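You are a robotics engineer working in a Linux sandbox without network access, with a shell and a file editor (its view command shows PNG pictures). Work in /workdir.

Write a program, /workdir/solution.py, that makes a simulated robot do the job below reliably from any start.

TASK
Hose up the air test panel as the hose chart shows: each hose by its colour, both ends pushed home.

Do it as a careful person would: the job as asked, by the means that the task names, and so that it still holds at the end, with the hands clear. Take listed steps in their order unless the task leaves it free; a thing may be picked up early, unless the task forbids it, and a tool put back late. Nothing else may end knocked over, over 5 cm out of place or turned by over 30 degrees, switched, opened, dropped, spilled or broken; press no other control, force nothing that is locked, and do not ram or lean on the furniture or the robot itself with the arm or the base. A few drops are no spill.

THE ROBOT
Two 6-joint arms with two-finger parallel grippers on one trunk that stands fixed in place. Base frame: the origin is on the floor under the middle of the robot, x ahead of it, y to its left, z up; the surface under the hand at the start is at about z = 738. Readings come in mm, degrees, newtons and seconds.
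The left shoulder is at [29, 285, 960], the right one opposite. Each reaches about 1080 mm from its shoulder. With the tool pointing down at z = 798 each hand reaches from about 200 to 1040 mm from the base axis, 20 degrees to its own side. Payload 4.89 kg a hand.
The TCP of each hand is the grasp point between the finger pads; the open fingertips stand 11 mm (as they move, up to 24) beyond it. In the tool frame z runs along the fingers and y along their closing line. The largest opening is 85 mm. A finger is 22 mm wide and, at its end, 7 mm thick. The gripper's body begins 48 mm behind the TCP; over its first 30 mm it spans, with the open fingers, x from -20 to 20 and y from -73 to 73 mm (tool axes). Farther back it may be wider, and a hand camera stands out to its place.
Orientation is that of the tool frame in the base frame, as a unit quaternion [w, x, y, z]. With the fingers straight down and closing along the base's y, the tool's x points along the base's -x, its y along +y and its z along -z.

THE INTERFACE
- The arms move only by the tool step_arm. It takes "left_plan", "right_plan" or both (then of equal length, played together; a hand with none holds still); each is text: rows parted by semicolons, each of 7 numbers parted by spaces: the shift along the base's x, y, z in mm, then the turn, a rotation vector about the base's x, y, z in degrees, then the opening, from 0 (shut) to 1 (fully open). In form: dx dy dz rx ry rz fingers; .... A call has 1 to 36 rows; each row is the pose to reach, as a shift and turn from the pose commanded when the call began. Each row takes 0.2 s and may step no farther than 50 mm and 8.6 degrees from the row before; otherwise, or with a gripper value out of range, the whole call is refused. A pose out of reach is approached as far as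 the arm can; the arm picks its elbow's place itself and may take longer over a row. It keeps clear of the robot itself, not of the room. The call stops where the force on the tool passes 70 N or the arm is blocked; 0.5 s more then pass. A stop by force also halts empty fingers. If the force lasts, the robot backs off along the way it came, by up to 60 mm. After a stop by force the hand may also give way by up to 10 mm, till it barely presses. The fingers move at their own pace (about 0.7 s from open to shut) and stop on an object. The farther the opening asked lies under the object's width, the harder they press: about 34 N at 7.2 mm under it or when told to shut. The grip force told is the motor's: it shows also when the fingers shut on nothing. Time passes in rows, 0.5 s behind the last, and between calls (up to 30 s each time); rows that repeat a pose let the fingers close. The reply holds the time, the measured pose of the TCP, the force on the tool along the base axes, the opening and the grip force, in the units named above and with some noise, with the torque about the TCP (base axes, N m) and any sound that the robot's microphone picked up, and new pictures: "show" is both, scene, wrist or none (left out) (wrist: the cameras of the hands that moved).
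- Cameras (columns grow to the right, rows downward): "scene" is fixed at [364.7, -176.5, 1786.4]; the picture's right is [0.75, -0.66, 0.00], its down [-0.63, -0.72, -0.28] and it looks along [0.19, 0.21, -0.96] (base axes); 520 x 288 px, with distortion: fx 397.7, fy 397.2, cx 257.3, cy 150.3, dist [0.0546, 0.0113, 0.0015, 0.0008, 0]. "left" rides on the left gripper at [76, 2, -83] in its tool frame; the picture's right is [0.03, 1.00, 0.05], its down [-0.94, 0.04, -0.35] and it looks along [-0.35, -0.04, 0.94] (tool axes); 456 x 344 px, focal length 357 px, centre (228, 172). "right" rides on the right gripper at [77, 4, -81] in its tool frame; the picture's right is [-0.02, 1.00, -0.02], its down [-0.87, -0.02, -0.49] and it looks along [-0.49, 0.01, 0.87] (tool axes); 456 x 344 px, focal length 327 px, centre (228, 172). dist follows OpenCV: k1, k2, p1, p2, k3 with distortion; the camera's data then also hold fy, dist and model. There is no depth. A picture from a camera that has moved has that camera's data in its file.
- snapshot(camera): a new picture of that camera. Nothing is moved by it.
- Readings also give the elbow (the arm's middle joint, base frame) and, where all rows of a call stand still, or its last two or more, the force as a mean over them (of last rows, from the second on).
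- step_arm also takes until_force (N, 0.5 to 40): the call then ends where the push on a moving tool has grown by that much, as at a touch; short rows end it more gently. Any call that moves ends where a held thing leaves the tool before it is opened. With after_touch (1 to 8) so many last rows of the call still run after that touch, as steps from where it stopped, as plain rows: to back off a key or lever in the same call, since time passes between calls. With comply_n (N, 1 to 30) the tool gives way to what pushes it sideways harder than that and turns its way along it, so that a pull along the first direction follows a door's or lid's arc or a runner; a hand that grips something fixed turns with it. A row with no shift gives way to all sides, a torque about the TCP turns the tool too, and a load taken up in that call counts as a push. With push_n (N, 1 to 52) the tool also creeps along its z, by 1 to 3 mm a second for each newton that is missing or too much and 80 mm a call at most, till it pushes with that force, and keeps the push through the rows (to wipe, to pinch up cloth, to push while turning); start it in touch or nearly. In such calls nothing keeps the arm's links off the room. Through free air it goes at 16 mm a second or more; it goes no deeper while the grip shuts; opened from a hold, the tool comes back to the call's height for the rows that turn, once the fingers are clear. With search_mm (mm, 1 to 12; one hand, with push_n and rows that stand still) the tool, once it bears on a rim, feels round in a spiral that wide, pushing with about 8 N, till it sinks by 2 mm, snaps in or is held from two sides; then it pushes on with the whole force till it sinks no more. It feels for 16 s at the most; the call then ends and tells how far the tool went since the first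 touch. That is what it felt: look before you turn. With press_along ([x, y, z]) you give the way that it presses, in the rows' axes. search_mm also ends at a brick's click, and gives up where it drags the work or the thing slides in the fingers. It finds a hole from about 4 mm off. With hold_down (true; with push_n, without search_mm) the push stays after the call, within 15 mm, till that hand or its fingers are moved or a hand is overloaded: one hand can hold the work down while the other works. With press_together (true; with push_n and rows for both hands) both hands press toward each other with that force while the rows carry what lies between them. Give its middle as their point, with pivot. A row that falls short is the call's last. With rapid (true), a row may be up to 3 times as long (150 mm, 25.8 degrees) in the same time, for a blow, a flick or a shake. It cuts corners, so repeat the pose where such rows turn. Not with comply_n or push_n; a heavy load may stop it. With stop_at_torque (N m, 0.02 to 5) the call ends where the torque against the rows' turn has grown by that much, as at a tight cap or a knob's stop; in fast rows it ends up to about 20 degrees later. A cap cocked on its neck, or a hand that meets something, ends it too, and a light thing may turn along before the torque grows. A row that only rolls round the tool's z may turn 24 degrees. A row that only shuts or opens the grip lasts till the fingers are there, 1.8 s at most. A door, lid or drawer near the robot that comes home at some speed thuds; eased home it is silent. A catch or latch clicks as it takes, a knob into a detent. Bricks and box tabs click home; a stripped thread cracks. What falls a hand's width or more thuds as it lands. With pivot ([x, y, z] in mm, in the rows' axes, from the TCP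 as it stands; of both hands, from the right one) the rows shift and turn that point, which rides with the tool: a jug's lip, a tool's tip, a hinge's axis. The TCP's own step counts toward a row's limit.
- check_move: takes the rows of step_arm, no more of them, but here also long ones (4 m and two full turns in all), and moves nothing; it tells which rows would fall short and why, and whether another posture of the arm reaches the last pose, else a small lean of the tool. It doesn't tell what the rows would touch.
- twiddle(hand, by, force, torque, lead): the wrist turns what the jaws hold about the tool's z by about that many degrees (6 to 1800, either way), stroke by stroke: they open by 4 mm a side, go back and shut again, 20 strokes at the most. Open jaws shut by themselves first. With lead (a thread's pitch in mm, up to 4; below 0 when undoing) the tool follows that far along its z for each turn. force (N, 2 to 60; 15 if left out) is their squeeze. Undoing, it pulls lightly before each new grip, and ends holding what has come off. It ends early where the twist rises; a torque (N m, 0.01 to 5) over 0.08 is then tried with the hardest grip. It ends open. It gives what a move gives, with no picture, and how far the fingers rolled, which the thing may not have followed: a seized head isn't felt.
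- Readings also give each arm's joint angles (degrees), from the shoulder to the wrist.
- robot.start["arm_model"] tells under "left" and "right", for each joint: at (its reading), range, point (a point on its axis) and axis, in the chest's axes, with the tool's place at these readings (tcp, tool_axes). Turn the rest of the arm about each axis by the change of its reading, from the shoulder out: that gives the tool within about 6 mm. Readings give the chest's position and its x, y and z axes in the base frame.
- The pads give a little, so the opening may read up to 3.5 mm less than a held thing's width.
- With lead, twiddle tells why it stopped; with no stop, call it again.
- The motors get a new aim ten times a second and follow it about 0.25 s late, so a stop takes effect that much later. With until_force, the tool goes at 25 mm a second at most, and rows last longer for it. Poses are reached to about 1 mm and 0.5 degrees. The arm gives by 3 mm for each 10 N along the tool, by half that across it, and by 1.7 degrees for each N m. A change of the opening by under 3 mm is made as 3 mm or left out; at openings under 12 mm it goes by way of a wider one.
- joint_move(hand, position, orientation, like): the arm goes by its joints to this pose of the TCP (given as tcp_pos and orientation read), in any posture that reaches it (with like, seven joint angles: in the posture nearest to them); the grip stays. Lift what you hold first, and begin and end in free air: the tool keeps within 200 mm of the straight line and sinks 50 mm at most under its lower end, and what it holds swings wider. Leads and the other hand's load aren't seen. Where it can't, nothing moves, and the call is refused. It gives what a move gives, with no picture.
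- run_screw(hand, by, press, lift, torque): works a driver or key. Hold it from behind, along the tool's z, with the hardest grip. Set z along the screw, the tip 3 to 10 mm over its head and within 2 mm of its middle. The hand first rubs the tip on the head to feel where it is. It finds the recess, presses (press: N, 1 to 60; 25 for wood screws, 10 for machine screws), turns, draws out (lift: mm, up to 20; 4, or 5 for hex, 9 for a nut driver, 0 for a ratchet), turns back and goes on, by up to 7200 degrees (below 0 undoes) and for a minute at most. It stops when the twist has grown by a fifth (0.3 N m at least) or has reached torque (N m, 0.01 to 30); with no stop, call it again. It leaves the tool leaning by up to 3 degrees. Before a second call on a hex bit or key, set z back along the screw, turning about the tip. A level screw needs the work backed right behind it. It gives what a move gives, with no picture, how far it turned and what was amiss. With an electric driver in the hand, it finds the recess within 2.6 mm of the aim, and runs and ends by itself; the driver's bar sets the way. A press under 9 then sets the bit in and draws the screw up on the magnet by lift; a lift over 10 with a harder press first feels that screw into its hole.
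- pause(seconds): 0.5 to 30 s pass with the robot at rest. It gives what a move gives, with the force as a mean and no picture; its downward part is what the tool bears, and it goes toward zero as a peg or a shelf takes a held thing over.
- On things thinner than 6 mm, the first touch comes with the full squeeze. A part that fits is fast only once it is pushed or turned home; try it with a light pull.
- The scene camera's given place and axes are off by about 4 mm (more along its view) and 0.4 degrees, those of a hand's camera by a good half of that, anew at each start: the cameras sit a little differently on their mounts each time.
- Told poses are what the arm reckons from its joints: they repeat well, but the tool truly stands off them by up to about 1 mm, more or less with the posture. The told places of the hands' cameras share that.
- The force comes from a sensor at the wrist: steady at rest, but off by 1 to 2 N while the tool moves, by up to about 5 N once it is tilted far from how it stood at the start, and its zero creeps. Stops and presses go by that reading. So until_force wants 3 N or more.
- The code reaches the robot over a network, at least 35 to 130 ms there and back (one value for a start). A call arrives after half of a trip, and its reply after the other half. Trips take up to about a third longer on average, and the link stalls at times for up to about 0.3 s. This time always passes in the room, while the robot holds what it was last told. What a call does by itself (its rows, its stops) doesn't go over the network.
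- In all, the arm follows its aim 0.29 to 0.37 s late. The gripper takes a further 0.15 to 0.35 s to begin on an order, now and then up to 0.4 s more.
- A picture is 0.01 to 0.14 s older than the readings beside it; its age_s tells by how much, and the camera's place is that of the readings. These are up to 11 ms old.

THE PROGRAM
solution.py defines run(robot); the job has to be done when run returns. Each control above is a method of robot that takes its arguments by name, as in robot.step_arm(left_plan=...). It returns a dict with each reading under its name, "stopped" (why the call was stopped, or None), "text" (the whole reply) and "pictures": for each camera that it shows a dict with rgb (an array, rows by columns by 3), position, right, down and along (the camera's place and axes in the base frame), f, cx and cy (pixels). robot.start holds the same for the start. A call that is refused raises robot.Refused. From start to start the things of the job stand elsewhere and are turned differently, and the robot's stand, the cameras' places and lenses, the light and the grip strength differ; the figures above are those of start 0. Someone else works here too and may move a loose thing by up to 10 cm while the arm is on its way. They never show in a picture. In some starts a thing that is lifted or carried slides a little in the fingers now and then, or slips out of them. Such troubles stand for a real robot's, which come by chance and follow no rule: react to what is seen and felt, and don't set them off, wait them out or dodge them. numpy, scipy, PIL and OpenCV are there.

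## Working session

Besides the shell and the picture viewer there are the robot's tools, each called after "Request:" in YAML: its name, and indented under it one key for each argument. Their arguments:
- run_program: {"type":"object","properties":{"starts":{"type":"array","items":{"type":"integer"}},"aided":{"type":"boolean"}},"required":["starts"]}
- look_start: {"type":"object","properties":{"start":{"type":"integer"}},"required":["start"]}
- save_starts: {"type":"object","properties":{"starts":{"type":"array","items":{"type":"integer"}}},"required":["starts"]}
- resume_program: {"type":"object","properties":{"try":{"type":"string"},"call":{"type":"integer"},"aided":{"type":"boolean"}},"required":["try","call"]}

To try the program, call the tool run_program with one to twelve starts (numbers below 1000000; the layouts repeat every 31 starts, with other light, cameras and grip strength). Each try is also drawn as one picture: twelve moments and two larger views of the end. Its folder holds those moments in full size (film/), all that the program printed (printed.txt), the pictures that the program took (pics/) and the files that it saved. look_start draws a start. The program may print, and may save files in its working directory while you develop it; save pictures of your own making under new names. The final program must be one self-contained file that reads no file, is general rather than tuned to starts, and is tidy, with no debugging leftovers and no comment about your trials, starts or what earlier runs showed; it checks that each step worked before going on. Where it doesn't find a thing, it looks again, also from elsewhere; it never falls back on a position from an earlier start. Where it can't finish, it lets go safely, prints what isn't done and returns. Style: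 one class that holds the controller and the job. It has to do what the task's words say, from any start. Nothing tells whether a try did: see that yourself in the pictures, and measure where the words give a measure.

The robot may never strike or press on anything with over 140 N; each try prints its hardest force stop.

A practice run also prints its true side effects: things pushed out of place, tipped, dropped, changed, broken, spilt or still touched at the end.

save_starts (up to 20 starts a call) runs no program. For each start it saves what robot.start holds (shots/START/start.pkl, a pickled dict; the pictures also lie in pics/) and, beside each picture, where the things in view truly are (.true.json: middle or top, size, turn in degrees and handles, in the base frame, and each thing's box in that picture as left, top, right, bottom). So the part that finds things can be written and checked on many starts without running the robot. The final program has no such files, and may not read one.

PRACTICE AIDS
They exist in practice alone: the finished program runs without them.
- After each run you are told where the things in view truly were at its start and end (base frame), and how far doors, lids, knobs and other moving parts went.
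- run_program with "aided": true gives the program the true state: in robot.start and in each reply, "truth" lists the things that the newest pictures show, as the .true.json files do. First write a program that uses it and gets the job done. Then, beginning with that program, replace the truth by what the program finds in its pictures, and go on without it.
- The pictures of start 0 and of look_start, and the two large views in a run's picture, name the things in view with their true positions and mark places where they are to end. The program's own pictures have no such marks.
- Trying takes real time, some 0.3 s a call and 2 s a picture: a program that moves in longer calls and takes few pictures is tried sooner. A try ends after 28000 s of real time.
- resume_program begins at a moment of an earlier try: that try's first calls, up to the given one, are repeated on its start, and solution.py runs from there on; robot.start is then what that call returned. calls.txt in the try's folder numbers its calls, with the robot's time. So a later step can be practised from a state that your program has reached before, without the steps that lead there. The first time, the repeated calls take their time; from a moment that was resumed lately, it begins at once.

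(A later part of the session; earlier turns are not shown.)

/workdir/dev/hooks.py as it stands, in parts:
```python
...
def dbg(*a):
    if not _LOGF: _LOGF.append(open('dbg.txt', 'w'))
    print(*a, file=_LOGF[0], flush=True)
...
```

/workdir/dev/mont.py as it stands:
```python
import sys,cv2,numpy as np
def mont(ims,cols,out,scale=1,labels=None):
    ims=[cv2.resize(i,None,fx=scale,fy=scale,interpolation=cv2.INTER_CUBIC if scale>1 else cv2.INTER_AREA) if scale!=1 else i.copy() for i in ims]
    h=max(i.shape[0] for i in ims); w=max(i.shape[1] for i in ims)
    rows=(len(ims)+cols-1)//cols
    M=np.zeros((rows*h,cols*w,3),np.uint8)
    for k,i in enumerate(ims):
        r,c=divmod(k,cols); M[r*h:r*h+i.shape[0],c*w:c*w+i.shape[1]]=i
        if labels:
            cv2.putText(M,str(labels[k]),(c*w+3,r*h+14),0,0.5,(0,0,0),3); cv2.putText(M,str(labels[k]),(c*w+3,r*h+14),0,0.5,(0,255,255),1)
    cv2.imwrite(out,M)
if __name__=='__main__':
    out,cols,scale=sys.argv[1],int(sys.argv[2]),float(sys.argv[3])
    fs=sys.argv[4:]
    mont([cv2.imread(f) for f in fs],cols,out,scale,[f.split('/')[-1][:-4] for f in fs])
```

```bash
cd /workdir && cat src/d_colour.py src/f_bench.py src/g_plug.py
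```

```text
# ---------------------------------------------------------------------------- seeing hoses and chart

HUES = {"red": (-25, 18), "yellow": (33, 68), "green": (100, 170), "blue": (190, 245)}
COLOURS = (*HUES, "black")


def balanced(rgb, valid):
    """The picture with its prevailing grey made neutral."""
    pixels = rgb[valid]
    tint = np.ptp(pixels, axis=1) / (pixels.max(axis=1) + 1)
    grey = np.median(pixels[tint <= max(0.3, np.percentile(tint, 20))], axis=0) + 1
    return (rgb * (grey.mean() / grey)).astype(np.float32)


def colour_masks(rgb, ground):
    """For each hose colour, where a balanced picture shows it; ground is the background's brightness."""
    hue, saturation, value = cv2.split(cv2.cvtColor(rgb, cv2.COLOR_RGB2HSV))
    vivid = (saturation > 0.4) & (saturation * value > 0.12 * ground)
    masks = {colour: vivid & ((hue - low) % 360 < high - low) for colour, (low, high) in HUES.items()}
    masks["black"] = (value < 0.5 * ground) & (saturation * value < 0.1 * ground)
    return masks



def colour_strength(rgb, colour):
    """How strongly each pixel shows a colour; it falls most steeply at a hose's edge."""
    red, green, blue = cv2.split(20 * np.sqrt(rgb + 5))
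    return {"red": red - green, "yellow": np.minimum(red, green) - blue, "green": green - np.maximum(red, blue),
            "blue": blue - (red + green) / 2, "black": -40 * np.log(rgb.max(axis=2) + 10)}[colour]


def disc(radius):
    return cv2.getStructuringElement(cv2.MORPH_ELLIPSE, (2 * radius + 1, 2 * radius + 1))


def distance_to(mask):
    return np.minimum(cv2.distanceTransform((~mask).astype(np.uint8), cv2.DIST_L2, 5), 1000)


def spots(mask):
    """The (s, d) of a bench map's marked pixels."""
    return np.argwhere(mask)[:, ::-1] + MAP_CORNER


def stitch(views, points):
    """One evenly lit picture of these points from the nearest views, and where any view saw them."""
    picture = np.full(points.shape, 128, np.float32)
    nearness = np.zeros(points.shape[:2])
    for view in views:
        pixels = project(view, points)
        seen = sample(view.free, pixels) > 0.999
        if seen.any():
            rgb = balanced(sample(view.rgb, pixels), seen)
            near = seen / np.linalg.norm(points - view.origin, axis=-1)
            picture[near > nearness] = rgb[near > nearness] * 128 / np.median(rgb[seen])
            nearness = np.maximum(near, nearness)
    return picture, nearness > 0


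def hose_masks(picture, seen):
    """Where each hose lies in a picture of the bench."""
    ground = cv2.medianBlur(picture.max(axis=2).clip(0, 255).astype(np.uint8), 61).astype(np.float32)
    picture = cv2.GaussianBlur(picture, (0, 0), 0.7)
    masks = colour_masks(picture, ground)
    for colour, mask in masks.items():
        strength = colour_strength(picture, colour) - colour_strength(cv2.merge([ground] * 3), colour)
        mask &= seen & (strength > 0.5 * cv2.dilate(strength * mask, disc(4)))
        mask = cv2.morphologyEx(mask.astype(np.uint8), cv2.MORPH_CLOSE, disc(2))
        _, pieces, stats, _ = cv2.connectedComponentsWithStats(mask)
        masks[colour] = (mask > 0) & (stats[pieces, cv2.CC_STAT_AREA] > 60)
    return masks


def turned(s, d, angle):
    """Offsets on the bench as ahead and to the left, for a heading turned by angle from facing the panel."""
    cos, sin = direction(angle)[:2]
    return -s * sin - d * cos, -s * cos + d * sin


def turned_grid(angle, radius):
    return turned(*np.mgrid[-radius:radius + 1, -radius:radius + 1][::-1], angle)


def find_plugs(mask):
    """The plugs in a hose's mask: the (s, d) of each sleeve's front, and its heading."""
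    angles, scores = np.arange(-180, 180, 6), []
    padded = np.pad(mask, 12).astype(np.float32)
    left, top, width, height = cv2.boundingRect(cv2.dilate(padded.astype(np.uint8), disc(4)))
    if not width:
        return []
    for angle in angles:
        x, y = turned_grid(angle, 44)
        zones = ((1.0, -23, -1, -1, 5.5), (0.3, -40, -23, -1, 2), (-0.6, 1.5, 7, -1, 7), (-0.6, -23, 3, 8.5, 12),
                 (-0.3, -40, -32, 6, 10))
        kernel = 0
        for weight, rear, front, inner, outer in zones:
            zone = (rear < x) & (x < front) & (inner < abs(y)) & (abs(y) < outer)
            kernel = kernel + weight * zone / zone.sum()
        scores.append(cv2.filter2D(padded[top:top + height, left:left + width], -1, kernel,
                                   borderType=cv2.BORDER_CONSTANT))
    scores = ndimage.gaussian_filter(np.array(scores), 0.7, mode="wrap")
    d, s = np.mgrid[top:top + height, left:left + width] - 12
    fronts = np.stack([s, d], -1) + MAP_CORNER
    middles = fronts + np.array([BARREL / 2 * direction(angle)[1::-1] for angle in angles])[:, None, None]
    plugs = []
    while len(plugs) < 2 and scores.max() > 0.97:
        best = np.unravel_index(scores.argmax(), scores.shape)
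        plugs.append(SimpleNamespace(spot=fronts[best[1:]], angle=angles[best[0]], score=scores[best]))
        scores[np.linalg.norm(middles - middles[best], axis=-1) < 13] = 0
    mark_ends(plugs, mask)
    return plugs


def mark_ends(plugs, mask):
    """Give each plug its side: 1 at the left end of the hose's U, -1 at the right end."""
    thick = distance_to(mask) < 3
    looped = (ndimage.binary_fill_holes(thick) & ~thick).sum() > 800
    for plug, mate in zip(plugs, plugs[::-1]):
        body = spots(mask).mean(axis=0) - plug.spot
        line = -direction(plug.angle)[1::-1] if looped or mate is plug else mate.spot - plug.spot
        plug.side = 1 if line[0] * body[1] > line[1] * body[0] else -1


def find_holds(mask, clutter):
    """Rows of (s, d, heading) where a hose runs fairly straight with room for a finger on each side."""
    holds = []
    ridge = cv2.GaussianBlur(mask.astype(np.float32), (0, 0), 2.0)
    for angle in range(-90, 90, 10):
        x, y = turned_grid(angle, 26)
        line, flanks = (abs(x) < 8) & (abs(y) < 1), (abs(x) < 13) & (abs(y) > 7.5) & (abs(y) < 20)
        along = cv2.filter2D(ridge, -1, line / line.sum())
        beside = cv2.filter2D(clutter.astype(np.float32), -1, flanks * 1.0)
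        holds.append((along, beside))
    along, beside = np.moveaxis(np.array(holds), 1, 0)
    best = along.argmax(axis=0)
    good = mask & (along.max(axis=0) > np.maximum(0.5, 0.93 * cv2.dilate(along.max(axis=0), disc(2))))
    good &= (np.take_along_axis(beside, best[None], 0)[0] < 4) & (distance_to(distance_to(~mask) > 5.3) > 24)
    return np.c_[spots(good), 10 * best[good] - 90]


def lies_on(upper, lower):
    """Whether one hose's mask cuts through the other's."""
    def pieces_touching(mask, other):
        _, pieces = cv2.connectedComponents(mask.astype(np.uint8))
        return len(np.unique(pieces[mask & (distance_to(other) < 4)]))

    return pieces_touching(lower, upper) > max(1, pieces_touching(upper, lower))


def sleeve_axes(yaw, rise):
    """Columns: toward the tip, to the left of it, and upward."""
    return Rotation.from_euler("ZY", [yaw, -rise], degrees=True).as_matrix()


def sleeve_outline(eye):
    """Points on a sleeve's outline as seen from eye, and the outline's tangents, in the sleeve's axes."""
    def spoke(angle):
        return np.stack([0 * angle, np.cos(angle), np.sin(angle)], -1)

    ahead, facing, away = np.array([1.0, 0, 0]), np.arctan2(eye[2], eye[1]), np.hypot(eye[1], eye[2])
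    taper = (SLEEVE_RADIUS - NECK_RADIUS) / (SLEEVE - BARREL)
    points, tangents = [], []
    for slope, stations in ((0, np.arange(2 - BARREL, -1.5, 1.5)), (taper, np.arange(1 - SLEEVE, -BARREL, 1.0))):
        spread = np.arccos(np.clip((SLEEVE_RADIUS + slope * (eye[0] + BARREL)) / away, -1, 1))
        for side in (1, -1):
            outward = spoke(facing + side * spread)
            points += [x * ahead + (SLEEVE_RADIUS + slope * (x + BARREL)) * outward for x in stations]
            tangents += [ahead + slope * outward] * len(stations)
    rim = facing + np.linspace(-1.0, 1.0, 13)
    return np.vstack([points, SLEEVE_RADIUS * spoke(rim)]), np.vstack([tangents, spoke(rim + np.pi / 2)])


def fit_plug(views, colour, front, yaw):
    """Fit a sleeve that lies on the bench to its outline in the views; None if it is not there."""
    images = [cv2.GaussianBlur(colour_strength(balanced(view.rgb, view.free > 0), colour), (0, 0), 0.8)
              for view in views]

    def placed(x, points):
        return front + x[:3] + (1 + x[5] / 100) * points @ sleeve_axes(yaw + x[3], x[4]).T

    def misses(x):
        return np.concatenate([((project(view, placed(x, points)) - pixels) * normals).sum(axis=1) / zoom
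                               for view, points, pixels, normals, zoom in edges])

    x = np.zeros(6)
    for reach in (5.0, 4.0, 2.5, 1.5, 1.2):
        edges = []
        for view, image in zip(views, images):
            eye = (view.origin - front - x[:3]) @ sleeve_axes(yaw + x[3], x[4])
            zoom = view.f / ((front - view.origin) @ view.axes[:, 2])
            points, tangents = sleeve_outline(eye)
            pixels = project(view, placed(x, points))
            normals = unit(project(view, placed(x, points + 0.1 * tangents)) - pixels)[:, ::-1] * [1, -1]
            normals *= np.sign(((pixels - pixels.mean(axis=0)) * normals).sum(axis=1))[:, None]
            ticks = np.arange(-reach * zoom, reach * zoom, 0.125)
            lines = pixels[:, None] + ticks[:, None] * normals[:, None]
            fall = sample(image, lines - normals[:, None]) - sample(image, lines + normals[:, None])
            fall = ndimage.gaussian_filter1d(fall, 4, axis=1) * (sample(view.free, lines) > 0.99)
            clear = fall.max(axis=1) > 4
            found = pixels + ticks[fall.argmax(axis=1), None] * normals
            edges.append((view, points[clear], found[clear], normals[clear], zoom))
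        x = least_squares(lambda x: np.r_[misses(x) / 0.3, x / [10, 10, 2.5, 20, 5, 5]], x,
                          loss="cauchy", f_scale=reach).x
    if (abs(misses(x)) < 0.7).sum() < 0.6 * len(points) * len(views):
        return None
    return SimpleNamespace(front=front + x[:3], yaw=yaw + x[3], rise=x[4], size=1 + x[5] / 100,
                           share=(abs(misses(x)) < 0.7).sum() / len(points) / len(views), edges=edges, miss=misses(x))
```

```bash
cd /workdir && for s in 0 1; do echo == $s; grep -n "plugged 9 False" runs/013_start$s/dbg.txt | head -1; n=$(grep -n "plugged 9 False" runs/013_start$s/dbg.txt | head -1 | cut -d: -f1); sed -n "$((n-26)),$((n+12))p" runs/013_start$s/dbg.txt | cut -c1-170; done
```

```text
== 0
220:  plugged 9 False [ 2.7  2.2 -4.3]
     [ 0.29 -0.02  1.53] [-6.   -0.16  0.64] [-18.64   0.06   1.59] [0.04 0.26 0.02] False 14.4
     [ 2.79 -0.01  1.93] [-5.8  -0.14  0.74] [-24.7   -0.85   2.94] [0.06 0.34 0.  ] False 14.4
     [ 5.29 -0.22  2.66] [-3.89 -0.21  0.84] [-27.3   -0.74   1.55] [0.09 0.47 0.  ] False 14.4
     [ 7.79 -0.41  3.05] [-3.8  -0.2   0.94] [-34.23  -1.23   3.19] [0.09 0.56 0.  ] False 14.4
     [10.29 -0.71  3.85] [-0.1   0.06  1.14] [-32.54  -0.08   0.34] [0.14 0.43 0.09] True 14.4
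     [12.79 -0.73  3.93] [-0.11  0.16  1.14] [-37.05   0.13   0.65] [0.1  0.42 0.05] True 14.4
  plugged 7 True [-0.6 -0.3 -1.5]
 map 11
round black 9 call 347 t 673.0
  plug black right 15 [573  96] -60 -1 [ -0.65   3.17   0.63 -56.33  -7.01   0.96   0.99]
   truth [([415, 10, 45], 0, 0), ([563, 101, 9], -57, -9)] tcp [571. 108. 119.]
  touch right -0.1 True
  width 14.8 z vision-rest 0.6 33.8
   inhand err [-1.43 -0.15 -0.89] tilt -3.0 front [-13.22   0.    21.72]
   inhand err [-0.98 -0.25 -0.36] tilt -2.9 front [-13.22   0.    21.72]
     [-12.   0.   0.] [-12.84  -0.18  -0.02] [ 0.18 -0.39  0.35] [ 0.11 -0.    0.02] False 14.8
     [-9.5  0.   0. ] [-11.83  -0.31  -0.12] [-3.86  0.14  0.91] [0.13 0.01 0.02] False 14.8
     [-7.    0.03  0.23] [-11.14  -0.16   0.28] [-9.71 -0.31  2.75] [0.11 0.05 0.02] False 14.8
     [-4.5  -0.04  0.92] [-10.16   0.11  -0.02] [-13.51  -0.64   1.57] [0.1  0.17 0.  ] False 14.8
     [-2.   -0.2   1.31] [-6.72 -0.25  0.18] [-11.77   0.01   0.8 ] [0.1  0.19 0.02] False 14.8
     [ 0.5  -0.2   1.51] [-6.22 -0.21  0.38] [-18.18  -1.27   2.23] [ 0.04  0.23 -0.03] False 14.8
     [ 3.   -0.52  2.06] [-5.83 -0.19  0.68] [-24.49  -1.1    1.53] [ 0.1   0.3  -0.01] False 14.8
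     [ 5.5  -0.79  2.45] [-5.11 -0.44  0.68] [-30.37  -0.4    2.44] [0.12 0.43 0.02] False 14.8
     [ 8.   -0.89  3.06] [-5.11 -0.44  0.68] [-38.23   0.02   1.68] [0.16 0.34 0.08] False 14.8
     [10.5  -0.89  3.48] [-5.   -0.53  0.68] [-46.93  -1.56   2.93] [0.1  0.27 0.09] False 14.8
     [13.   -1.28  4.21] [-4.9  -0.52  0.68] [-53.61  -1.09   1.98] [0.07 0.15 0.11] False 14.8
  plugged 9 False [ 2.7  2.2 -4.3]
 map 12
round black 9 call 377 t 728.6
 nudge black 383 [(array([605,  -2]), np.int64(-6), -1)]
 map 13
  touch right 0.3 True
  drawn black right (np.int64(586), np.int64(70)) [564.9 190. ] 0 4.3
 map 14
round black 9 call 391 t 762.9
 nudge black 402 [(array([504,  14]), np.int64(18), -1)]
 map 15
  touch right 0.1 True
  drawn black right (np.int64(523), np.int64(71)) [564.9 190. ] 0 4.3
== 1
242:  plugged 9 False [-0.8  1.4 -0.1]
     [-2.86  0.06  0.15] [-6.52 -0.04  0.63] [-12.43   0.01   1.36] [-0.14  0.22 -0.05] False 15.5
     [-0.36  0.07  0.49] [-5.72 -0.01  0.53] [-19.02  -0.3    2.05] [-0.09  0.29 -0.04] False 15.5
     [ 2.14 -0.01  1.  ] [-5.51  0.07  0.63] [-26.18  -0.8    2.99] [-0.1   0.41 -0.06] False 15.5
     [ 4.64 -0.21  1.75] [-2.31 -0.11  0.83] [-25.47  -0.95   1.43] [-0.1   0.37 -0.04] False 15.5
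     [ 7.14 -0.45  2.1 ] [-0.4  -0.08  0.83] [-24.93  -0.44   2.41] [-0.15  0.38 -0.05] True 15.5
     [ 9.64 -0.56  2.71] [-0.4  -0.08  0.93] [-32.31  -1.34   1.68] [-0.16  0.3  -0.04] True 15.5
  plugged 7 True [-1.1  1.2 -0.3]
 map 14
round black 9 call 399 t 805.2
  plug black right 15 [567 102] -60 1 [ -2.62   0.64   1.41 -60.15  -4.12   1.02   0.97]
   truth [([414, 11, 46], 0, 0), ([557, 109, 10], -60, -6)] tcp [567.  99. 126.]
  touch right 0.4 True
  width 15.5 z vision-rest 0.6 59.9
   inhand err [-0.97  0.55  0.03] tilt -2.8 front [-13.77   0.    21.75]
   inhand err [-1.63  0.24 -0.09] tilt -2.0 front [-13.77   0.    21.75]
     [-12.72   0.     0.  ] [-13.79   0.28   0.07] [-2.34 -0.04  1.25] [-0.08 -0.03 -0.05] False 15.5
     [-10.22   0.     0.  ] [-13.3    0.13   0.47] [-7.79 -1.05  2.62] [-0.09  0.01 -0.09] False 15.5
     [-7.72  0.    0.  ] [-10.81  -0.09   0.37] [-8.98 -0.33  3.43] [-0.09  0.03 -0.07] False 15.5
     [-5.22 -0.08  0.86] [-7.31 -0.19  0.87] [-7.14 -1.26  1.04] [-0.08  0.07 -0.09] False 15.5
     [-2.72 -0.4   1.12] [-6.8  -0.14  0.87] [-12.28  -0.79   1.55] [-0.05  0.09 -0.06] False 15.5
     [-0.22 -0.6   1.51] [-5.98 -0.01  1.07] [-17.06  -1.22   1.06] [-0.1   0.22 -0.1 ] False 15.5
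     [ 2.28 -0.9   1.77] [-5.19 -0.08  1.07] [-21.83  -0.56   1.7 ] [-0.13  0.32 -0.1 ] False 15.5
     [ 4.78 -1.04  2.2 ] [-4.4  -0.25  1.07] [-29.42   0.8    2.34] [-0.07  0.29  0.08] False 15.5
     [ 7.28 -0.84  2.78] [-4.3  -0.26  1.07] [-37.82  -0.1    2.  ] [-0.14  0.15 -0.03] False 15.5
     [ 9.78 -0.86  3.28] [-4.21 -0.36  1.07] [-45.87  -0.67   2.79] [-0.11  0.15  0.04] False 15.5
     [12.28 -1.03  3.98] [-4.01 -0.38  1.17] [-52.05  -1.48   2.37] [-0.13  0.2   0.05] False 15.5
  plugged 9 False [-0.8  1.4 -0.1]
 map 15
round black 9 call 429 t 860.7
 nudge black 386 [(array([603,  -2]), np.int64(0), -1)]
 map 16
  touch right 0.4 True
  drawn black right (np.int64(587), np.int64(71)) [564.89 190.  ] 0 2.4
 map 17
round black 9 call 443 t 896.7
  plug black right 15 [499  36] 24 -1 [-4.59 -4.24  1.41 22.96 -8.13  1.03  0.99]
   truth [([415, 11, 47], 2, -2), ([506, 48, 11], 20, -9)] tcp [496.  36. 126.]
  touch right 33.1 True
 map 18
```

```bash
cd /workdir && cat > dev/pushes.py <<'E'
import re,sys,glob,numpy as np
for run in sys.argv[1:]:
  for f in sorted(glob.glob(f'/workdir/runs/{run}_start*/dbg.txt')):
    rows=[];ih=None;rise=None
    for l in open(f):
        if l.startswith('     ['):
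            v=[float(x) for x in re.findall(r'-?\d+\.?\d*(?:e-?\d+)?',l)]; rows.append(v+['True' in l])
        elif 'inhand' in l: ih=l.strip()[11:].split(' front')[0]
        elif l.startswith('  width'): gf=l.split()[-1]
        elif l.startswith('  plugged'):
            if rows:
                r=np.array(rows,float); pre=r[r[:,-1]==0]
                k=pre[:,6].argmin() if len(pre) else 0
                print(f.split('/')[-2][4:],l.split()[1:3],'n',len(r),'F %.0f gap %.1f'%(-pre[k,6],-pre[k,3]),'end',r[-1,3:6],'F %.0f'%-r[-1,6],'tq',pre[k,9:12],ih,'g',gf)
            rows=[]
E
python3 dev/pushes.py 013 | sed 's/  */ /g'
```

```text
start0 ['0', 'True'] n 11 F 30 gap 1.5 end [ 0.14 -0.11 0.35] F 40 tq [-0.07 0.46 -0.04] [-0.94 0.14 -0.2 ] tilt 0.6 g 33.7
start0 ['2', 'True'] n 12 F 35 gap 4.1 end [0.96 0.14 0.48] F 41 tq [-0. 0.59 0. ] [-0.04 -0.49 -0.1 ] tilt 0.6 g 33.9
start0 ['1', 'True'] n 12 F 41 gap 3.5 end [0.53 0.09 0.84] F 45 tq [0.05 0.66 0.05] [-0.38 0.11 -0.28] tilt 0.9 g 33.7
start0 ['4', 'True'] n 13 F 47 gap 3.1 end [ 0.38 -0.03 1.22] F 52 tq [ 0.01 0.69 -0.02] [-0.53 0.52 0.39] tilt -1.1 g 34.2
start0 ['3', 'True'] n 11 F 35 gap 4.2 end [0.12 0.26 0.58] F 40 tq [0.05 0.6 0. ] [-0.92 0.56 -0.61] tilt -0.2 g 33.6
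start0 ['6', 'True'] n 10 F 23 gap 2.2 end [ 0.61 -0.12 1.08] F 27 tq [ 0.01 0.22 -0.05] [-0.15 0.49 0.75] tilt 0.2 g 33.6
start0 ['5', 'True'] n 11 F 30 gap 1.9 end [ 0.43 -0.06 0.8 ] F 32 tq [-0.01 0.43 -0.05] [ 0.06 -0.05 -0.31] tilt 0.9 g 33.6
start0 ['8', 'True'] n 11 F 32 gap 3.7 end [ 0.27 -0.06 0.89] F 36 tq [ 0.05 0.44 -0.04] [-0.89 -0.35 -0.5 ] tilt 1.8 g 34.2
start0 ['7', 'True'] n 11 F 34 gap 3.8 end [-0.11 0.16 1.14] F 37 tq [0.09 0.56 0. ] [-1.23 0.2 -0.33] tilt 0.9 g 34.0
start0 ['9', 'False'] n 11 F 54 gap 4.9 end [-4.9 -0.52 0.68] F 54 tq [0.07 0.15 0.11] [-0.98 -0.25 -0.36] tilt -2.9 g 33.8
start1 ['0', 'True'] n 11 F 35 gap 4.7 end [-0.2 0.1 0.74] F 38 tq [-0.22 0.66 -0.02] [-0.7 0.21 -0.95] tilt 1.0 g 59.2
start1 ['2', 'True'] n 12 F 34 gap 4.6 end [0.09 0.12 0.48] F 43 tq [-0.28 0.66 -0.06] [-0.68 0.01 -0.83] tilt 0.8 g 60.1
start1 ['1', 'True'] n 11 F 31 gap 2.5 end [-0.03 0.13 0.91] F 37 tq [-0.18 0.55 -0.04] [-0.15 0.22 0.05] tilt 0.9 g 59.6
start1 ['4', 'True'] n 12 F 34 gap 4.0 end [0.1 0.42 0.7 ] F 43 tq [-0.17 0.65 -0.05] [-1.16 -0.54 -0.34] tilt -0.8 g 59.9
start1 ['3', 'True'] n 11 F 20 gap 2.1 end [ 0.13 -0.05 1.56] F 33 tq [0.06 0.3 0.01] [-0.18 0.54 0.43] tilt -0.1 g 59.6
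start1 ['6', 'True'] n 11 F 28 gap 4.7 end [ 0.06 -0.21 0.97] F 39 tq [-0.08 0.41 -0.1 ] [-0.79 0.82 0.62] tilt -0.1 g 59.8
start1 ['5', 'True'] n 11 F 30 gap 3.8 end [ 0.09 -0.08 1.39] F 36 tq [-0.08 0.49 -0.07] [-0.87 0.8 0.38] tilt -0.2 g 59.4
start1 ['8', 'True'] n 11 F 36 gap 3.8 end [-0.18 -0.1 1.2 ] F 40 tq [-0.03 0.49 -0.06] [-0.6 1.1 0.47] tilt -0.3 g 59.7
start1 ['7', 'True'] n 10 F 26 gap 5.5 end [-0.4 -0.08 0.93] F 32 tq [-0.1 0.41 -0.06] [-1.43 0.6 0.67] tilt -0.2 g 60.1
start1 ['9', 'False'] n 11 F 52 gap 4.0 end [-4.01 -0.38 1.17] F 52 tq [-0.13 0.2 0.05] [-1.63 0.24 -0.09] tilt -2.0 g 59.9
start11 ['0', 'True'] n 10 F 37 gap 4.2 end [-0.1 0.45 0.31] F 36 tq [-0.07 0.61 0. ] [-1.33 0.48 -0.04] tilt 1.2 g 84.1
start11 ['2', 'True'] n 10 F 36 gap 4.1 end [ 0.42 0.3 -0.05] F 38 tq [-0.04 0.59 -0.01] [-1.17 -0.61 -0.45] tilt 0.6 g 83.5
start11 ['1', 'True'] n 10 F 31 gap 1.9 end [-0.11 0.11 0.39] F 39 tq [0.04 0.55 0.02] [-1.28 -0.63 -0.28] tilt 0.1 g 84.0
start11 ['4', 'True'] n 9 F 25 gap 5.4 end [-0.1 0.16 0.25] F 34 tq [0.02 0.54 0.02] [-1.01 -0.18 0.19] tilt -1.2 g 83.7
start11 ['3', 'True'] n 11 F 36 gap 2.3 end [1.28 0.09 0.41] F 42 tq [0.1 0.7 0.08] [ 0.14 0.28 -0.52] tilt 0.1 g 83.4
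start2 ['0', 'True'] n 9 F 17 gap 2.4 end [ 0.04 0.45 -0.41] F 27 tq [0.03 0.27 0.03] [-0.29 -0.27 0.58] tilt 1.2 g 34.6
start2 ['2', 'True'] n 10 F 21 gap 3.9 end [0.82 0.37 0.17] F 31 tq [-0.02 0.28 -0.01] [-0.1 0.45 0.45] tilt 1.1 g 34.7
start2 ['1', 'True'] n 9 F 18 gap 1.8 end [-0.26 0.34 -0.51] F 26 tq [0.01 0.32 0. ] [-0.26 0.29 0.76] tilt 0.9 g 35.1
start2 ['4', 'True'] n 9 F 18 gap 2.0 end [-0.18 0.17 -0.13] F 27 tq [-0.04 0.31 -0.03] [-0.56 -0.19 0.87] tilt -0.1 g 34.7
start2 ['3', 'True'] n 10 F 18 gap 2.2 end [1.05 0.31 0.28] F 29 tq [0.02 0.21 0. ] [ 0.52 -0.2 0.29] tilt -0.2 g 34.7
start2 ['6', 'True'] n 10 F 18 gap 2.3 end [0.76 0.01 0.7 ] F 30 tq [-0.05 0.17 -0.1 ] [ 0.54 -0.33 0.96] tilt 1.8 g 35.0
start2 ['5', 'True'] n 10 F 20 gap 3.3 end [ 1.05 -0.11 0.01] F 31 tq [-0.15 0.2 -0.07] [ 0.35 0.4 -0.16] tilt 0.8 g 34.7
start2 ['8', 'True'] n 10 F 18 gap 2.0 end [ 0.89 -0.12 0.55] F 33 tq [ 0.04 0.1 -0.03] [ 0.21 -0.23 0.97] tilt 1.1 g 35.0
start2 ['7', 'True'] n 9 F 20 gap 3.9 end [ 0.31 -0.2 0.2 ] F 27 tq [-0.04 0.31 -0.04] [-0.39 0.44 0.61] tilt 0.9 g 34.9
start2 ['9', 'True'] n 9 F 19 gap 2.3 end [ 0.12 -0.05 0.99] F 25 tq [ 0.02 0.11 -0.04] [-0.82 0.17 0.5 ] tilt -0.2 g 34.3
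start3 ['0', 'True'] n 10 F 20 gap 4.6 end [-0.37 0.19 0.38] F 29 tq [0.19 0.24 0.08] [-1.35 -0.39 -0.22] tilt 0.1 g 24.6
start3 ['2', 'True'] n 10 F 18 gap 4.6 end [-0.19 0.24 0.13] F 26 tq [0.14 0.25 0.03] [-0.65 -0.57 0.09] tilt -0.0 g 24.7
start3 ['1', 'True'] n 10 F 19 gap 4.9 end [-0.2 0.1 0.2] F 29 tq [0.09 0.23 0.05] [-0.32 -0.6 0.06] tilt -0.3 g 24.3
start3 ['4', 'True'] n 10 F 21 gap 4.4 end [-0.13 0.37 -0.04] F 29 tq [0.14 0.29 0.04] [-0.72 -0.11 -0.66] tilt -0.1 g 24.4
start3 ['3', 'True'] n 10 F 19 gap 4.5 end [0.2 0.05 0.65] F 30 tq [-0.18 0.26 -0.11] [0.45 0.04 0.52] tilt 0.0 g 25.0
start3 ['6', 'True'] n 10 F 21 gap 4.8 end [-0.56 0.05 0.31] F 32 tq [-0.13 0.31 -0.11] [-0.21 0.14 0.55] tilt -0.0 g 24.8
start3 ['5', 'True'] n 9 F 17 gap 2.8 end [-0.6 -0.31 0.41] F 25 tq [-0.21 0.29 -0.06] [0.11 0.05 0.75] tilt -0.2 g 24.6
start3 ['8', 'True'] n 10 F 15 gap 2.6 end [ 0.21 -0.34 0.52] F 31 tq [-0.18 0.24 -0.07] [ 0.53 -0.43 0.07] tilt 1.3 g 25.2
start3 ['7', 'True'] n 13 F 16 gap 5.4 end [3.31 0.06 0.41] F 43 tq [-0.18 0.34 -0.09] [-0.19 -0.36 0.93] tilt -0.2 g 24.6
start3 ['9', 'True'] n 9 F 16 gap 5.0 end [-0.89 0.04 0.24] F 27 tq [-0.13 0.23 -0.1 ] [0.15 0.12 0.5 ] tilt -1.1 g 25.2
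start6 ['0', 'True'] n 9 F 25 gap 5.1 end [-0.62 -0.36 0.57] F 26 tq [-0.08 0.3 -0.02] [-1.66 -0.39 -0.28] tilt 0.2 g 42.5
start6 ['2', 'True'] n 10 F 30 gap 3.9 end [ 0.1 -0.54 0.35] F 31 tq [0.1 0.21 0.02] [-0.29 0.26 0.14] tilt -0.1 g 42.9
start9 ['0', 'True'] n 10 F 21 gap 3.8 end [0.32 0.34 0.87] F 30 tq [-0.04 0.49 0.05] [-0.53 0.62 -0.78] tilt -0.2 g 40.4
start9 ['2', 'True'] n 10 F 28 gap 3.5 end [0.86 0.18 0.74] F 31 tq [-0.09 0.42 -0.03] [-1.22 -0.19 -0.81] tilt 1.2 g 39.9
```

```bash
cd /workdir && n=$(grep -n "plugged 7" runs/013_start3/dbg.txt | head -1 | cut -d: -f1); sed -n "$((n-15)),$((n))p" runs/013_start3/dbg.txt | cut -c1-150; cat dev/maps.py; ls runs | tr '\n' ' '
```

```text
   inhand err [0.12 0.51 0.01] tilt -0.2 front [-13.51  -0.    23.32]
   inhand err [-0.19 -0.36  0.93] tilt -0.2 front [-13.51  -0.    23.32]
     [-13.13   0.     0.  ] [-13.66  -0.21   0.01] [-0.13 -0.12 -0.08] [-0.11  0.06 -0.04] False 15.6
     [-10.63   0.     0.  ] [-11.91  -0.14   0.11] [-4.27 -0.22  0.59] [-0.08  0.09 -0.04] False 15.6
     [-8.13 -0.05  0.15] [-9.34 -0.03  0.11] [-5.25 -0.92  1.12] [-0.17  0.09 -0.08] False 15.6
     [-5.63 -0.29  0.43] [-7.44 -0.19  0.01] [-6.69 -0.83  1.61] [-0.12  0.11 -0.07] False 15.6
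     [-3.13 -0.49  0.83] [-6.58  0.05  0.31] [-10.04  -0.94   1.01] [-0.18  0.24 -0.08] False 15.6
     [-0.63 -0.73  1.08] [-5.36  0.01  0.31] [-16.14  -0.94   1.1 ] [-0.18  0.34 -0.09] False 15.6
     [ 1.87 -0.96  1.36] [-2.75 -0.19  0.21] [-15.84   0.15   0.54] [-0.19  0.26 -0.07] False 15.6
     [ 4.37 -0.92  1.49] [-1.01 -0.12  0.11] [-17.47   0.08   1.04] [-0.11  0.2   0.02] True 15.6
     [ 6.87 -0.9   1.75] [-0.91 -0.14  0.21] [-24.2    0.22   0.65] [-0.15  0.27  0.01] True 15.6
     [ 9.37 -0.85  1.92] [-0.36  0.06  0.11] [-33.02  -1.57   1.76] [-0.16  0.49 -0.02] True 15.6
     [11.87 -1.24  2.35] [ 0.48 -0.31  0.11] [-36.88  -0.23   3.22] [-0.15  0.68  0.04] True 15.6
     [14.37 -1.3   3.16] [ 3.09 -0.    0.31] [-35.23  -0.38   1.09] [-0.13  0.71  0.05] True 15.6
     [16.87 -1.4   3.43] [3.31 0.06 0.41] [-42.81  -1.23   2.02] [-0.11  0.8   0.08] True 15.6
  plugged 7 True [-0.4  0.7 -2.8]
import sys,re,glob; sys.path.insert(0,'/workdir/dev')
from mont import *
run,cols,scale=sys.argv[1],int(sys.argv[2]),float(sys.argv[3]); ims=[];lab=[]
for a in sys.argv[4:]:
    st,_,sl=a.partition('/'); d=f'/workdir/runs/{run}_start{st}'; t=open(d+'/dbg.txt').read()
    ns=[int(n) for n in re.findall(r'map (\d+)\nround',t)]
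    ns=eval('ns[%s]'%sl) if sl else ns
    ims+=[cv2.imread(d+'/map%03d.jpg'%n)[:,:720] for n in ns]; lab+=[f'{st}:{n}' for n in ns]
    while not sl and len(ims)%cols: ims.append(ims[0]*0); lab.append('')
mont(ims,cols,'/workdir/dev/a.png',scale,lab)
002_start1 003_start0 004_start0 005_start0 006_start0 006_start1 006_start10 006_start11 006_start2 006_start3 006_start4 006_start5 006_start6 006_start7 006_start8 006_start9 007_start0 008_start0 009_start1 009_start11 009_start2 009_start4 009_start6 009_start9 010_start0 010_start1 010_start2 010_start9 011_start0 011_start1 011_start11 011_start2 011_start4 011_start6 011_start7 011_start9 012_start4 012_start7 013_start0 013_start1 013_start11 013_start2 013_start3 013_start5 013_start6 013_start9 
```

```bash
cd /workdir && python3 - <<'E'
import sys,glob; sys.path.insert(0,'dev')
from mont import *
ims=[];lab=[]
for st in range(12):
    for run in ('013','012','011','010','009'):
        f=glob.glob(f'runs/{run}_start{st}/map000.jpg')
        if f:
            im=cv2.imread(f[0]); ims.append(cv2.resize(im[:,:im.shape[1]//2],(720,480))); lab.append(f'{run}:{st}'); break
mont(ims,3,'dev/a.png',0.8,lab)
E
```

```text
(no output)
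```

View /workdir/dev/a.png

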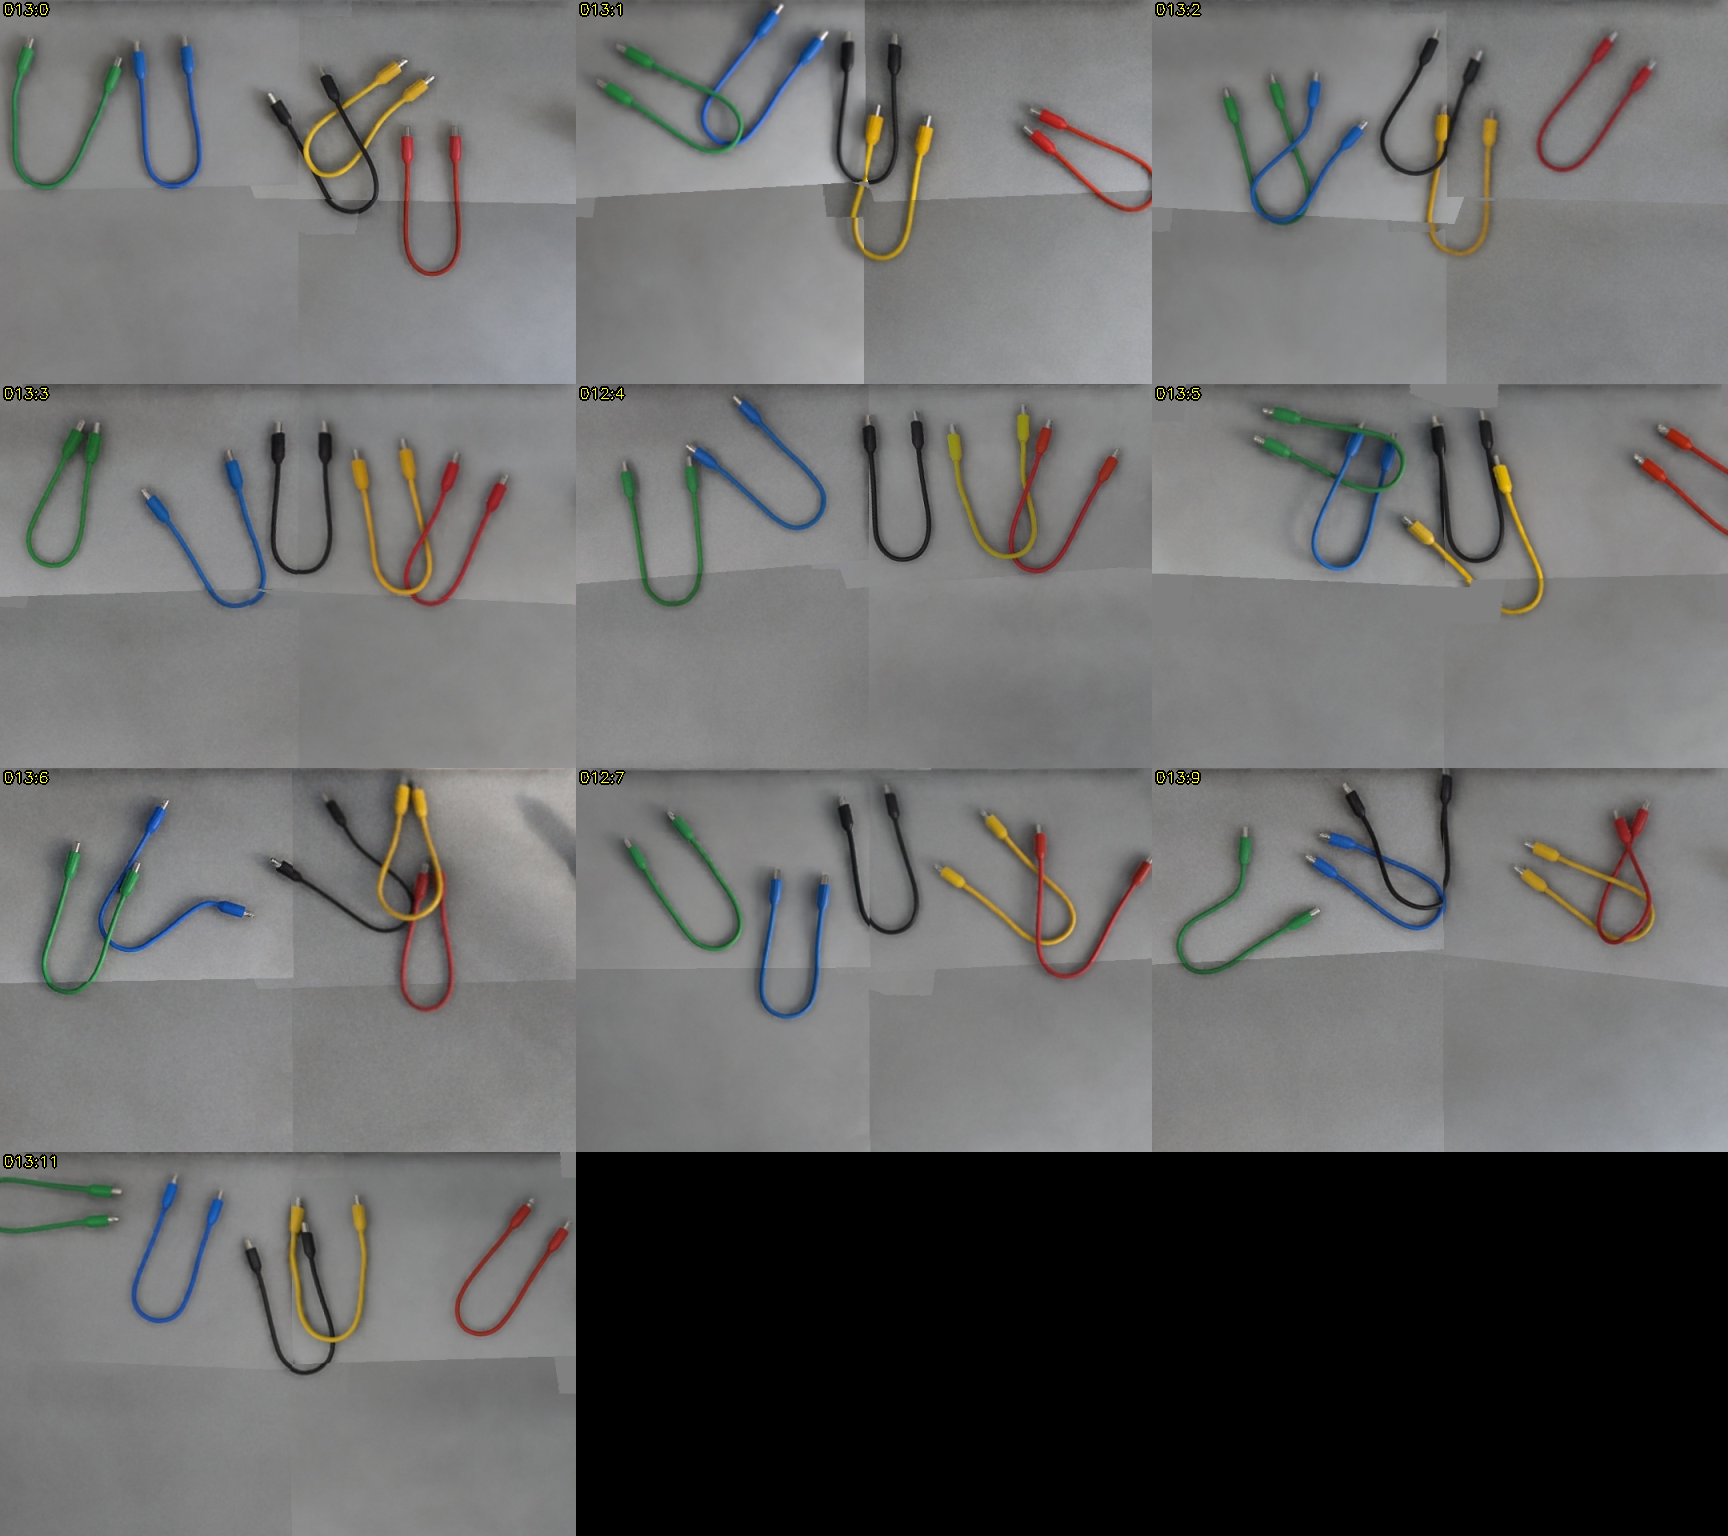

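```bash
cd /workdir && cat > dev/landing.py <<'E'
import re,sys,glob,numpy as np
sys.path.insert(0,'/workdir/dev')
from mont import *
S=[0,50,120,175,240,315,365,415,490,595]; L={2:0,4:1,6:3,8:5,9:7}
ims=[];lab=[]
for run in sys.argv[1:]:
  for f in sorted(glob.glob(f'/workdir/runs/{run}_start*/dbg.txt')):
    t=open(f).read(); out=[]
    for p in L:
        m=re.search(r'map (\d+)\nround \w+ %d call[^\n]*\n([^\n]*)'%p,t)
        if m:
            v=re.search(r'\[ *(-?\d+),? +(-?\d+)\]\)?,? (?:np.int64\()?(-?\d+)',m.group(2))
            out.append((int(v.group(1))-S[L[p]],int(v.group(2)),int(v.group(3))) if v else None)
            im=cv2.imread(f.replace('dbg.txt','map%03d.jpg'%int(m.group(1)))); off=(im.shape[1]//2-720)//2; x=S[L[p]]+off; ims.append(im[:240,x:x+300]); lab.append(f.split('/')[-2][9:]+':'+str(p))
    print(f.split('/')[-2],out)
mont(ims,6,'/workdir/dev/a.png',0.8,lab)
E
python3 dev/landing.py 013
```

```text
013_start0 [(145, 97, -60), (142, 80, -66), (147, 95, -60), (133, 42, -24), (158, 96, -60)]
013_start1 [(152, 118, -66), (154, 108, -66), (157, 117, -66), (151, 111, -66), (152, 102, -60)]
013_start11 [(119, 39, -30), (92, 9, 0), (144, 108, -54)]
013_start2 [(103, 126, -78), (149, 106, -60), (144, 113, -66), (146, 108, -66), (146, 119, -66)]
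013_start3 [(156, 124, -66), (152, 116, -66), (143, 117, -66), (158, 111, -60), (143, 137, -72)]
013_start5 []
013_start6 [(142, 62, -78)]
013_start9 [(122, 43, -30)]
```

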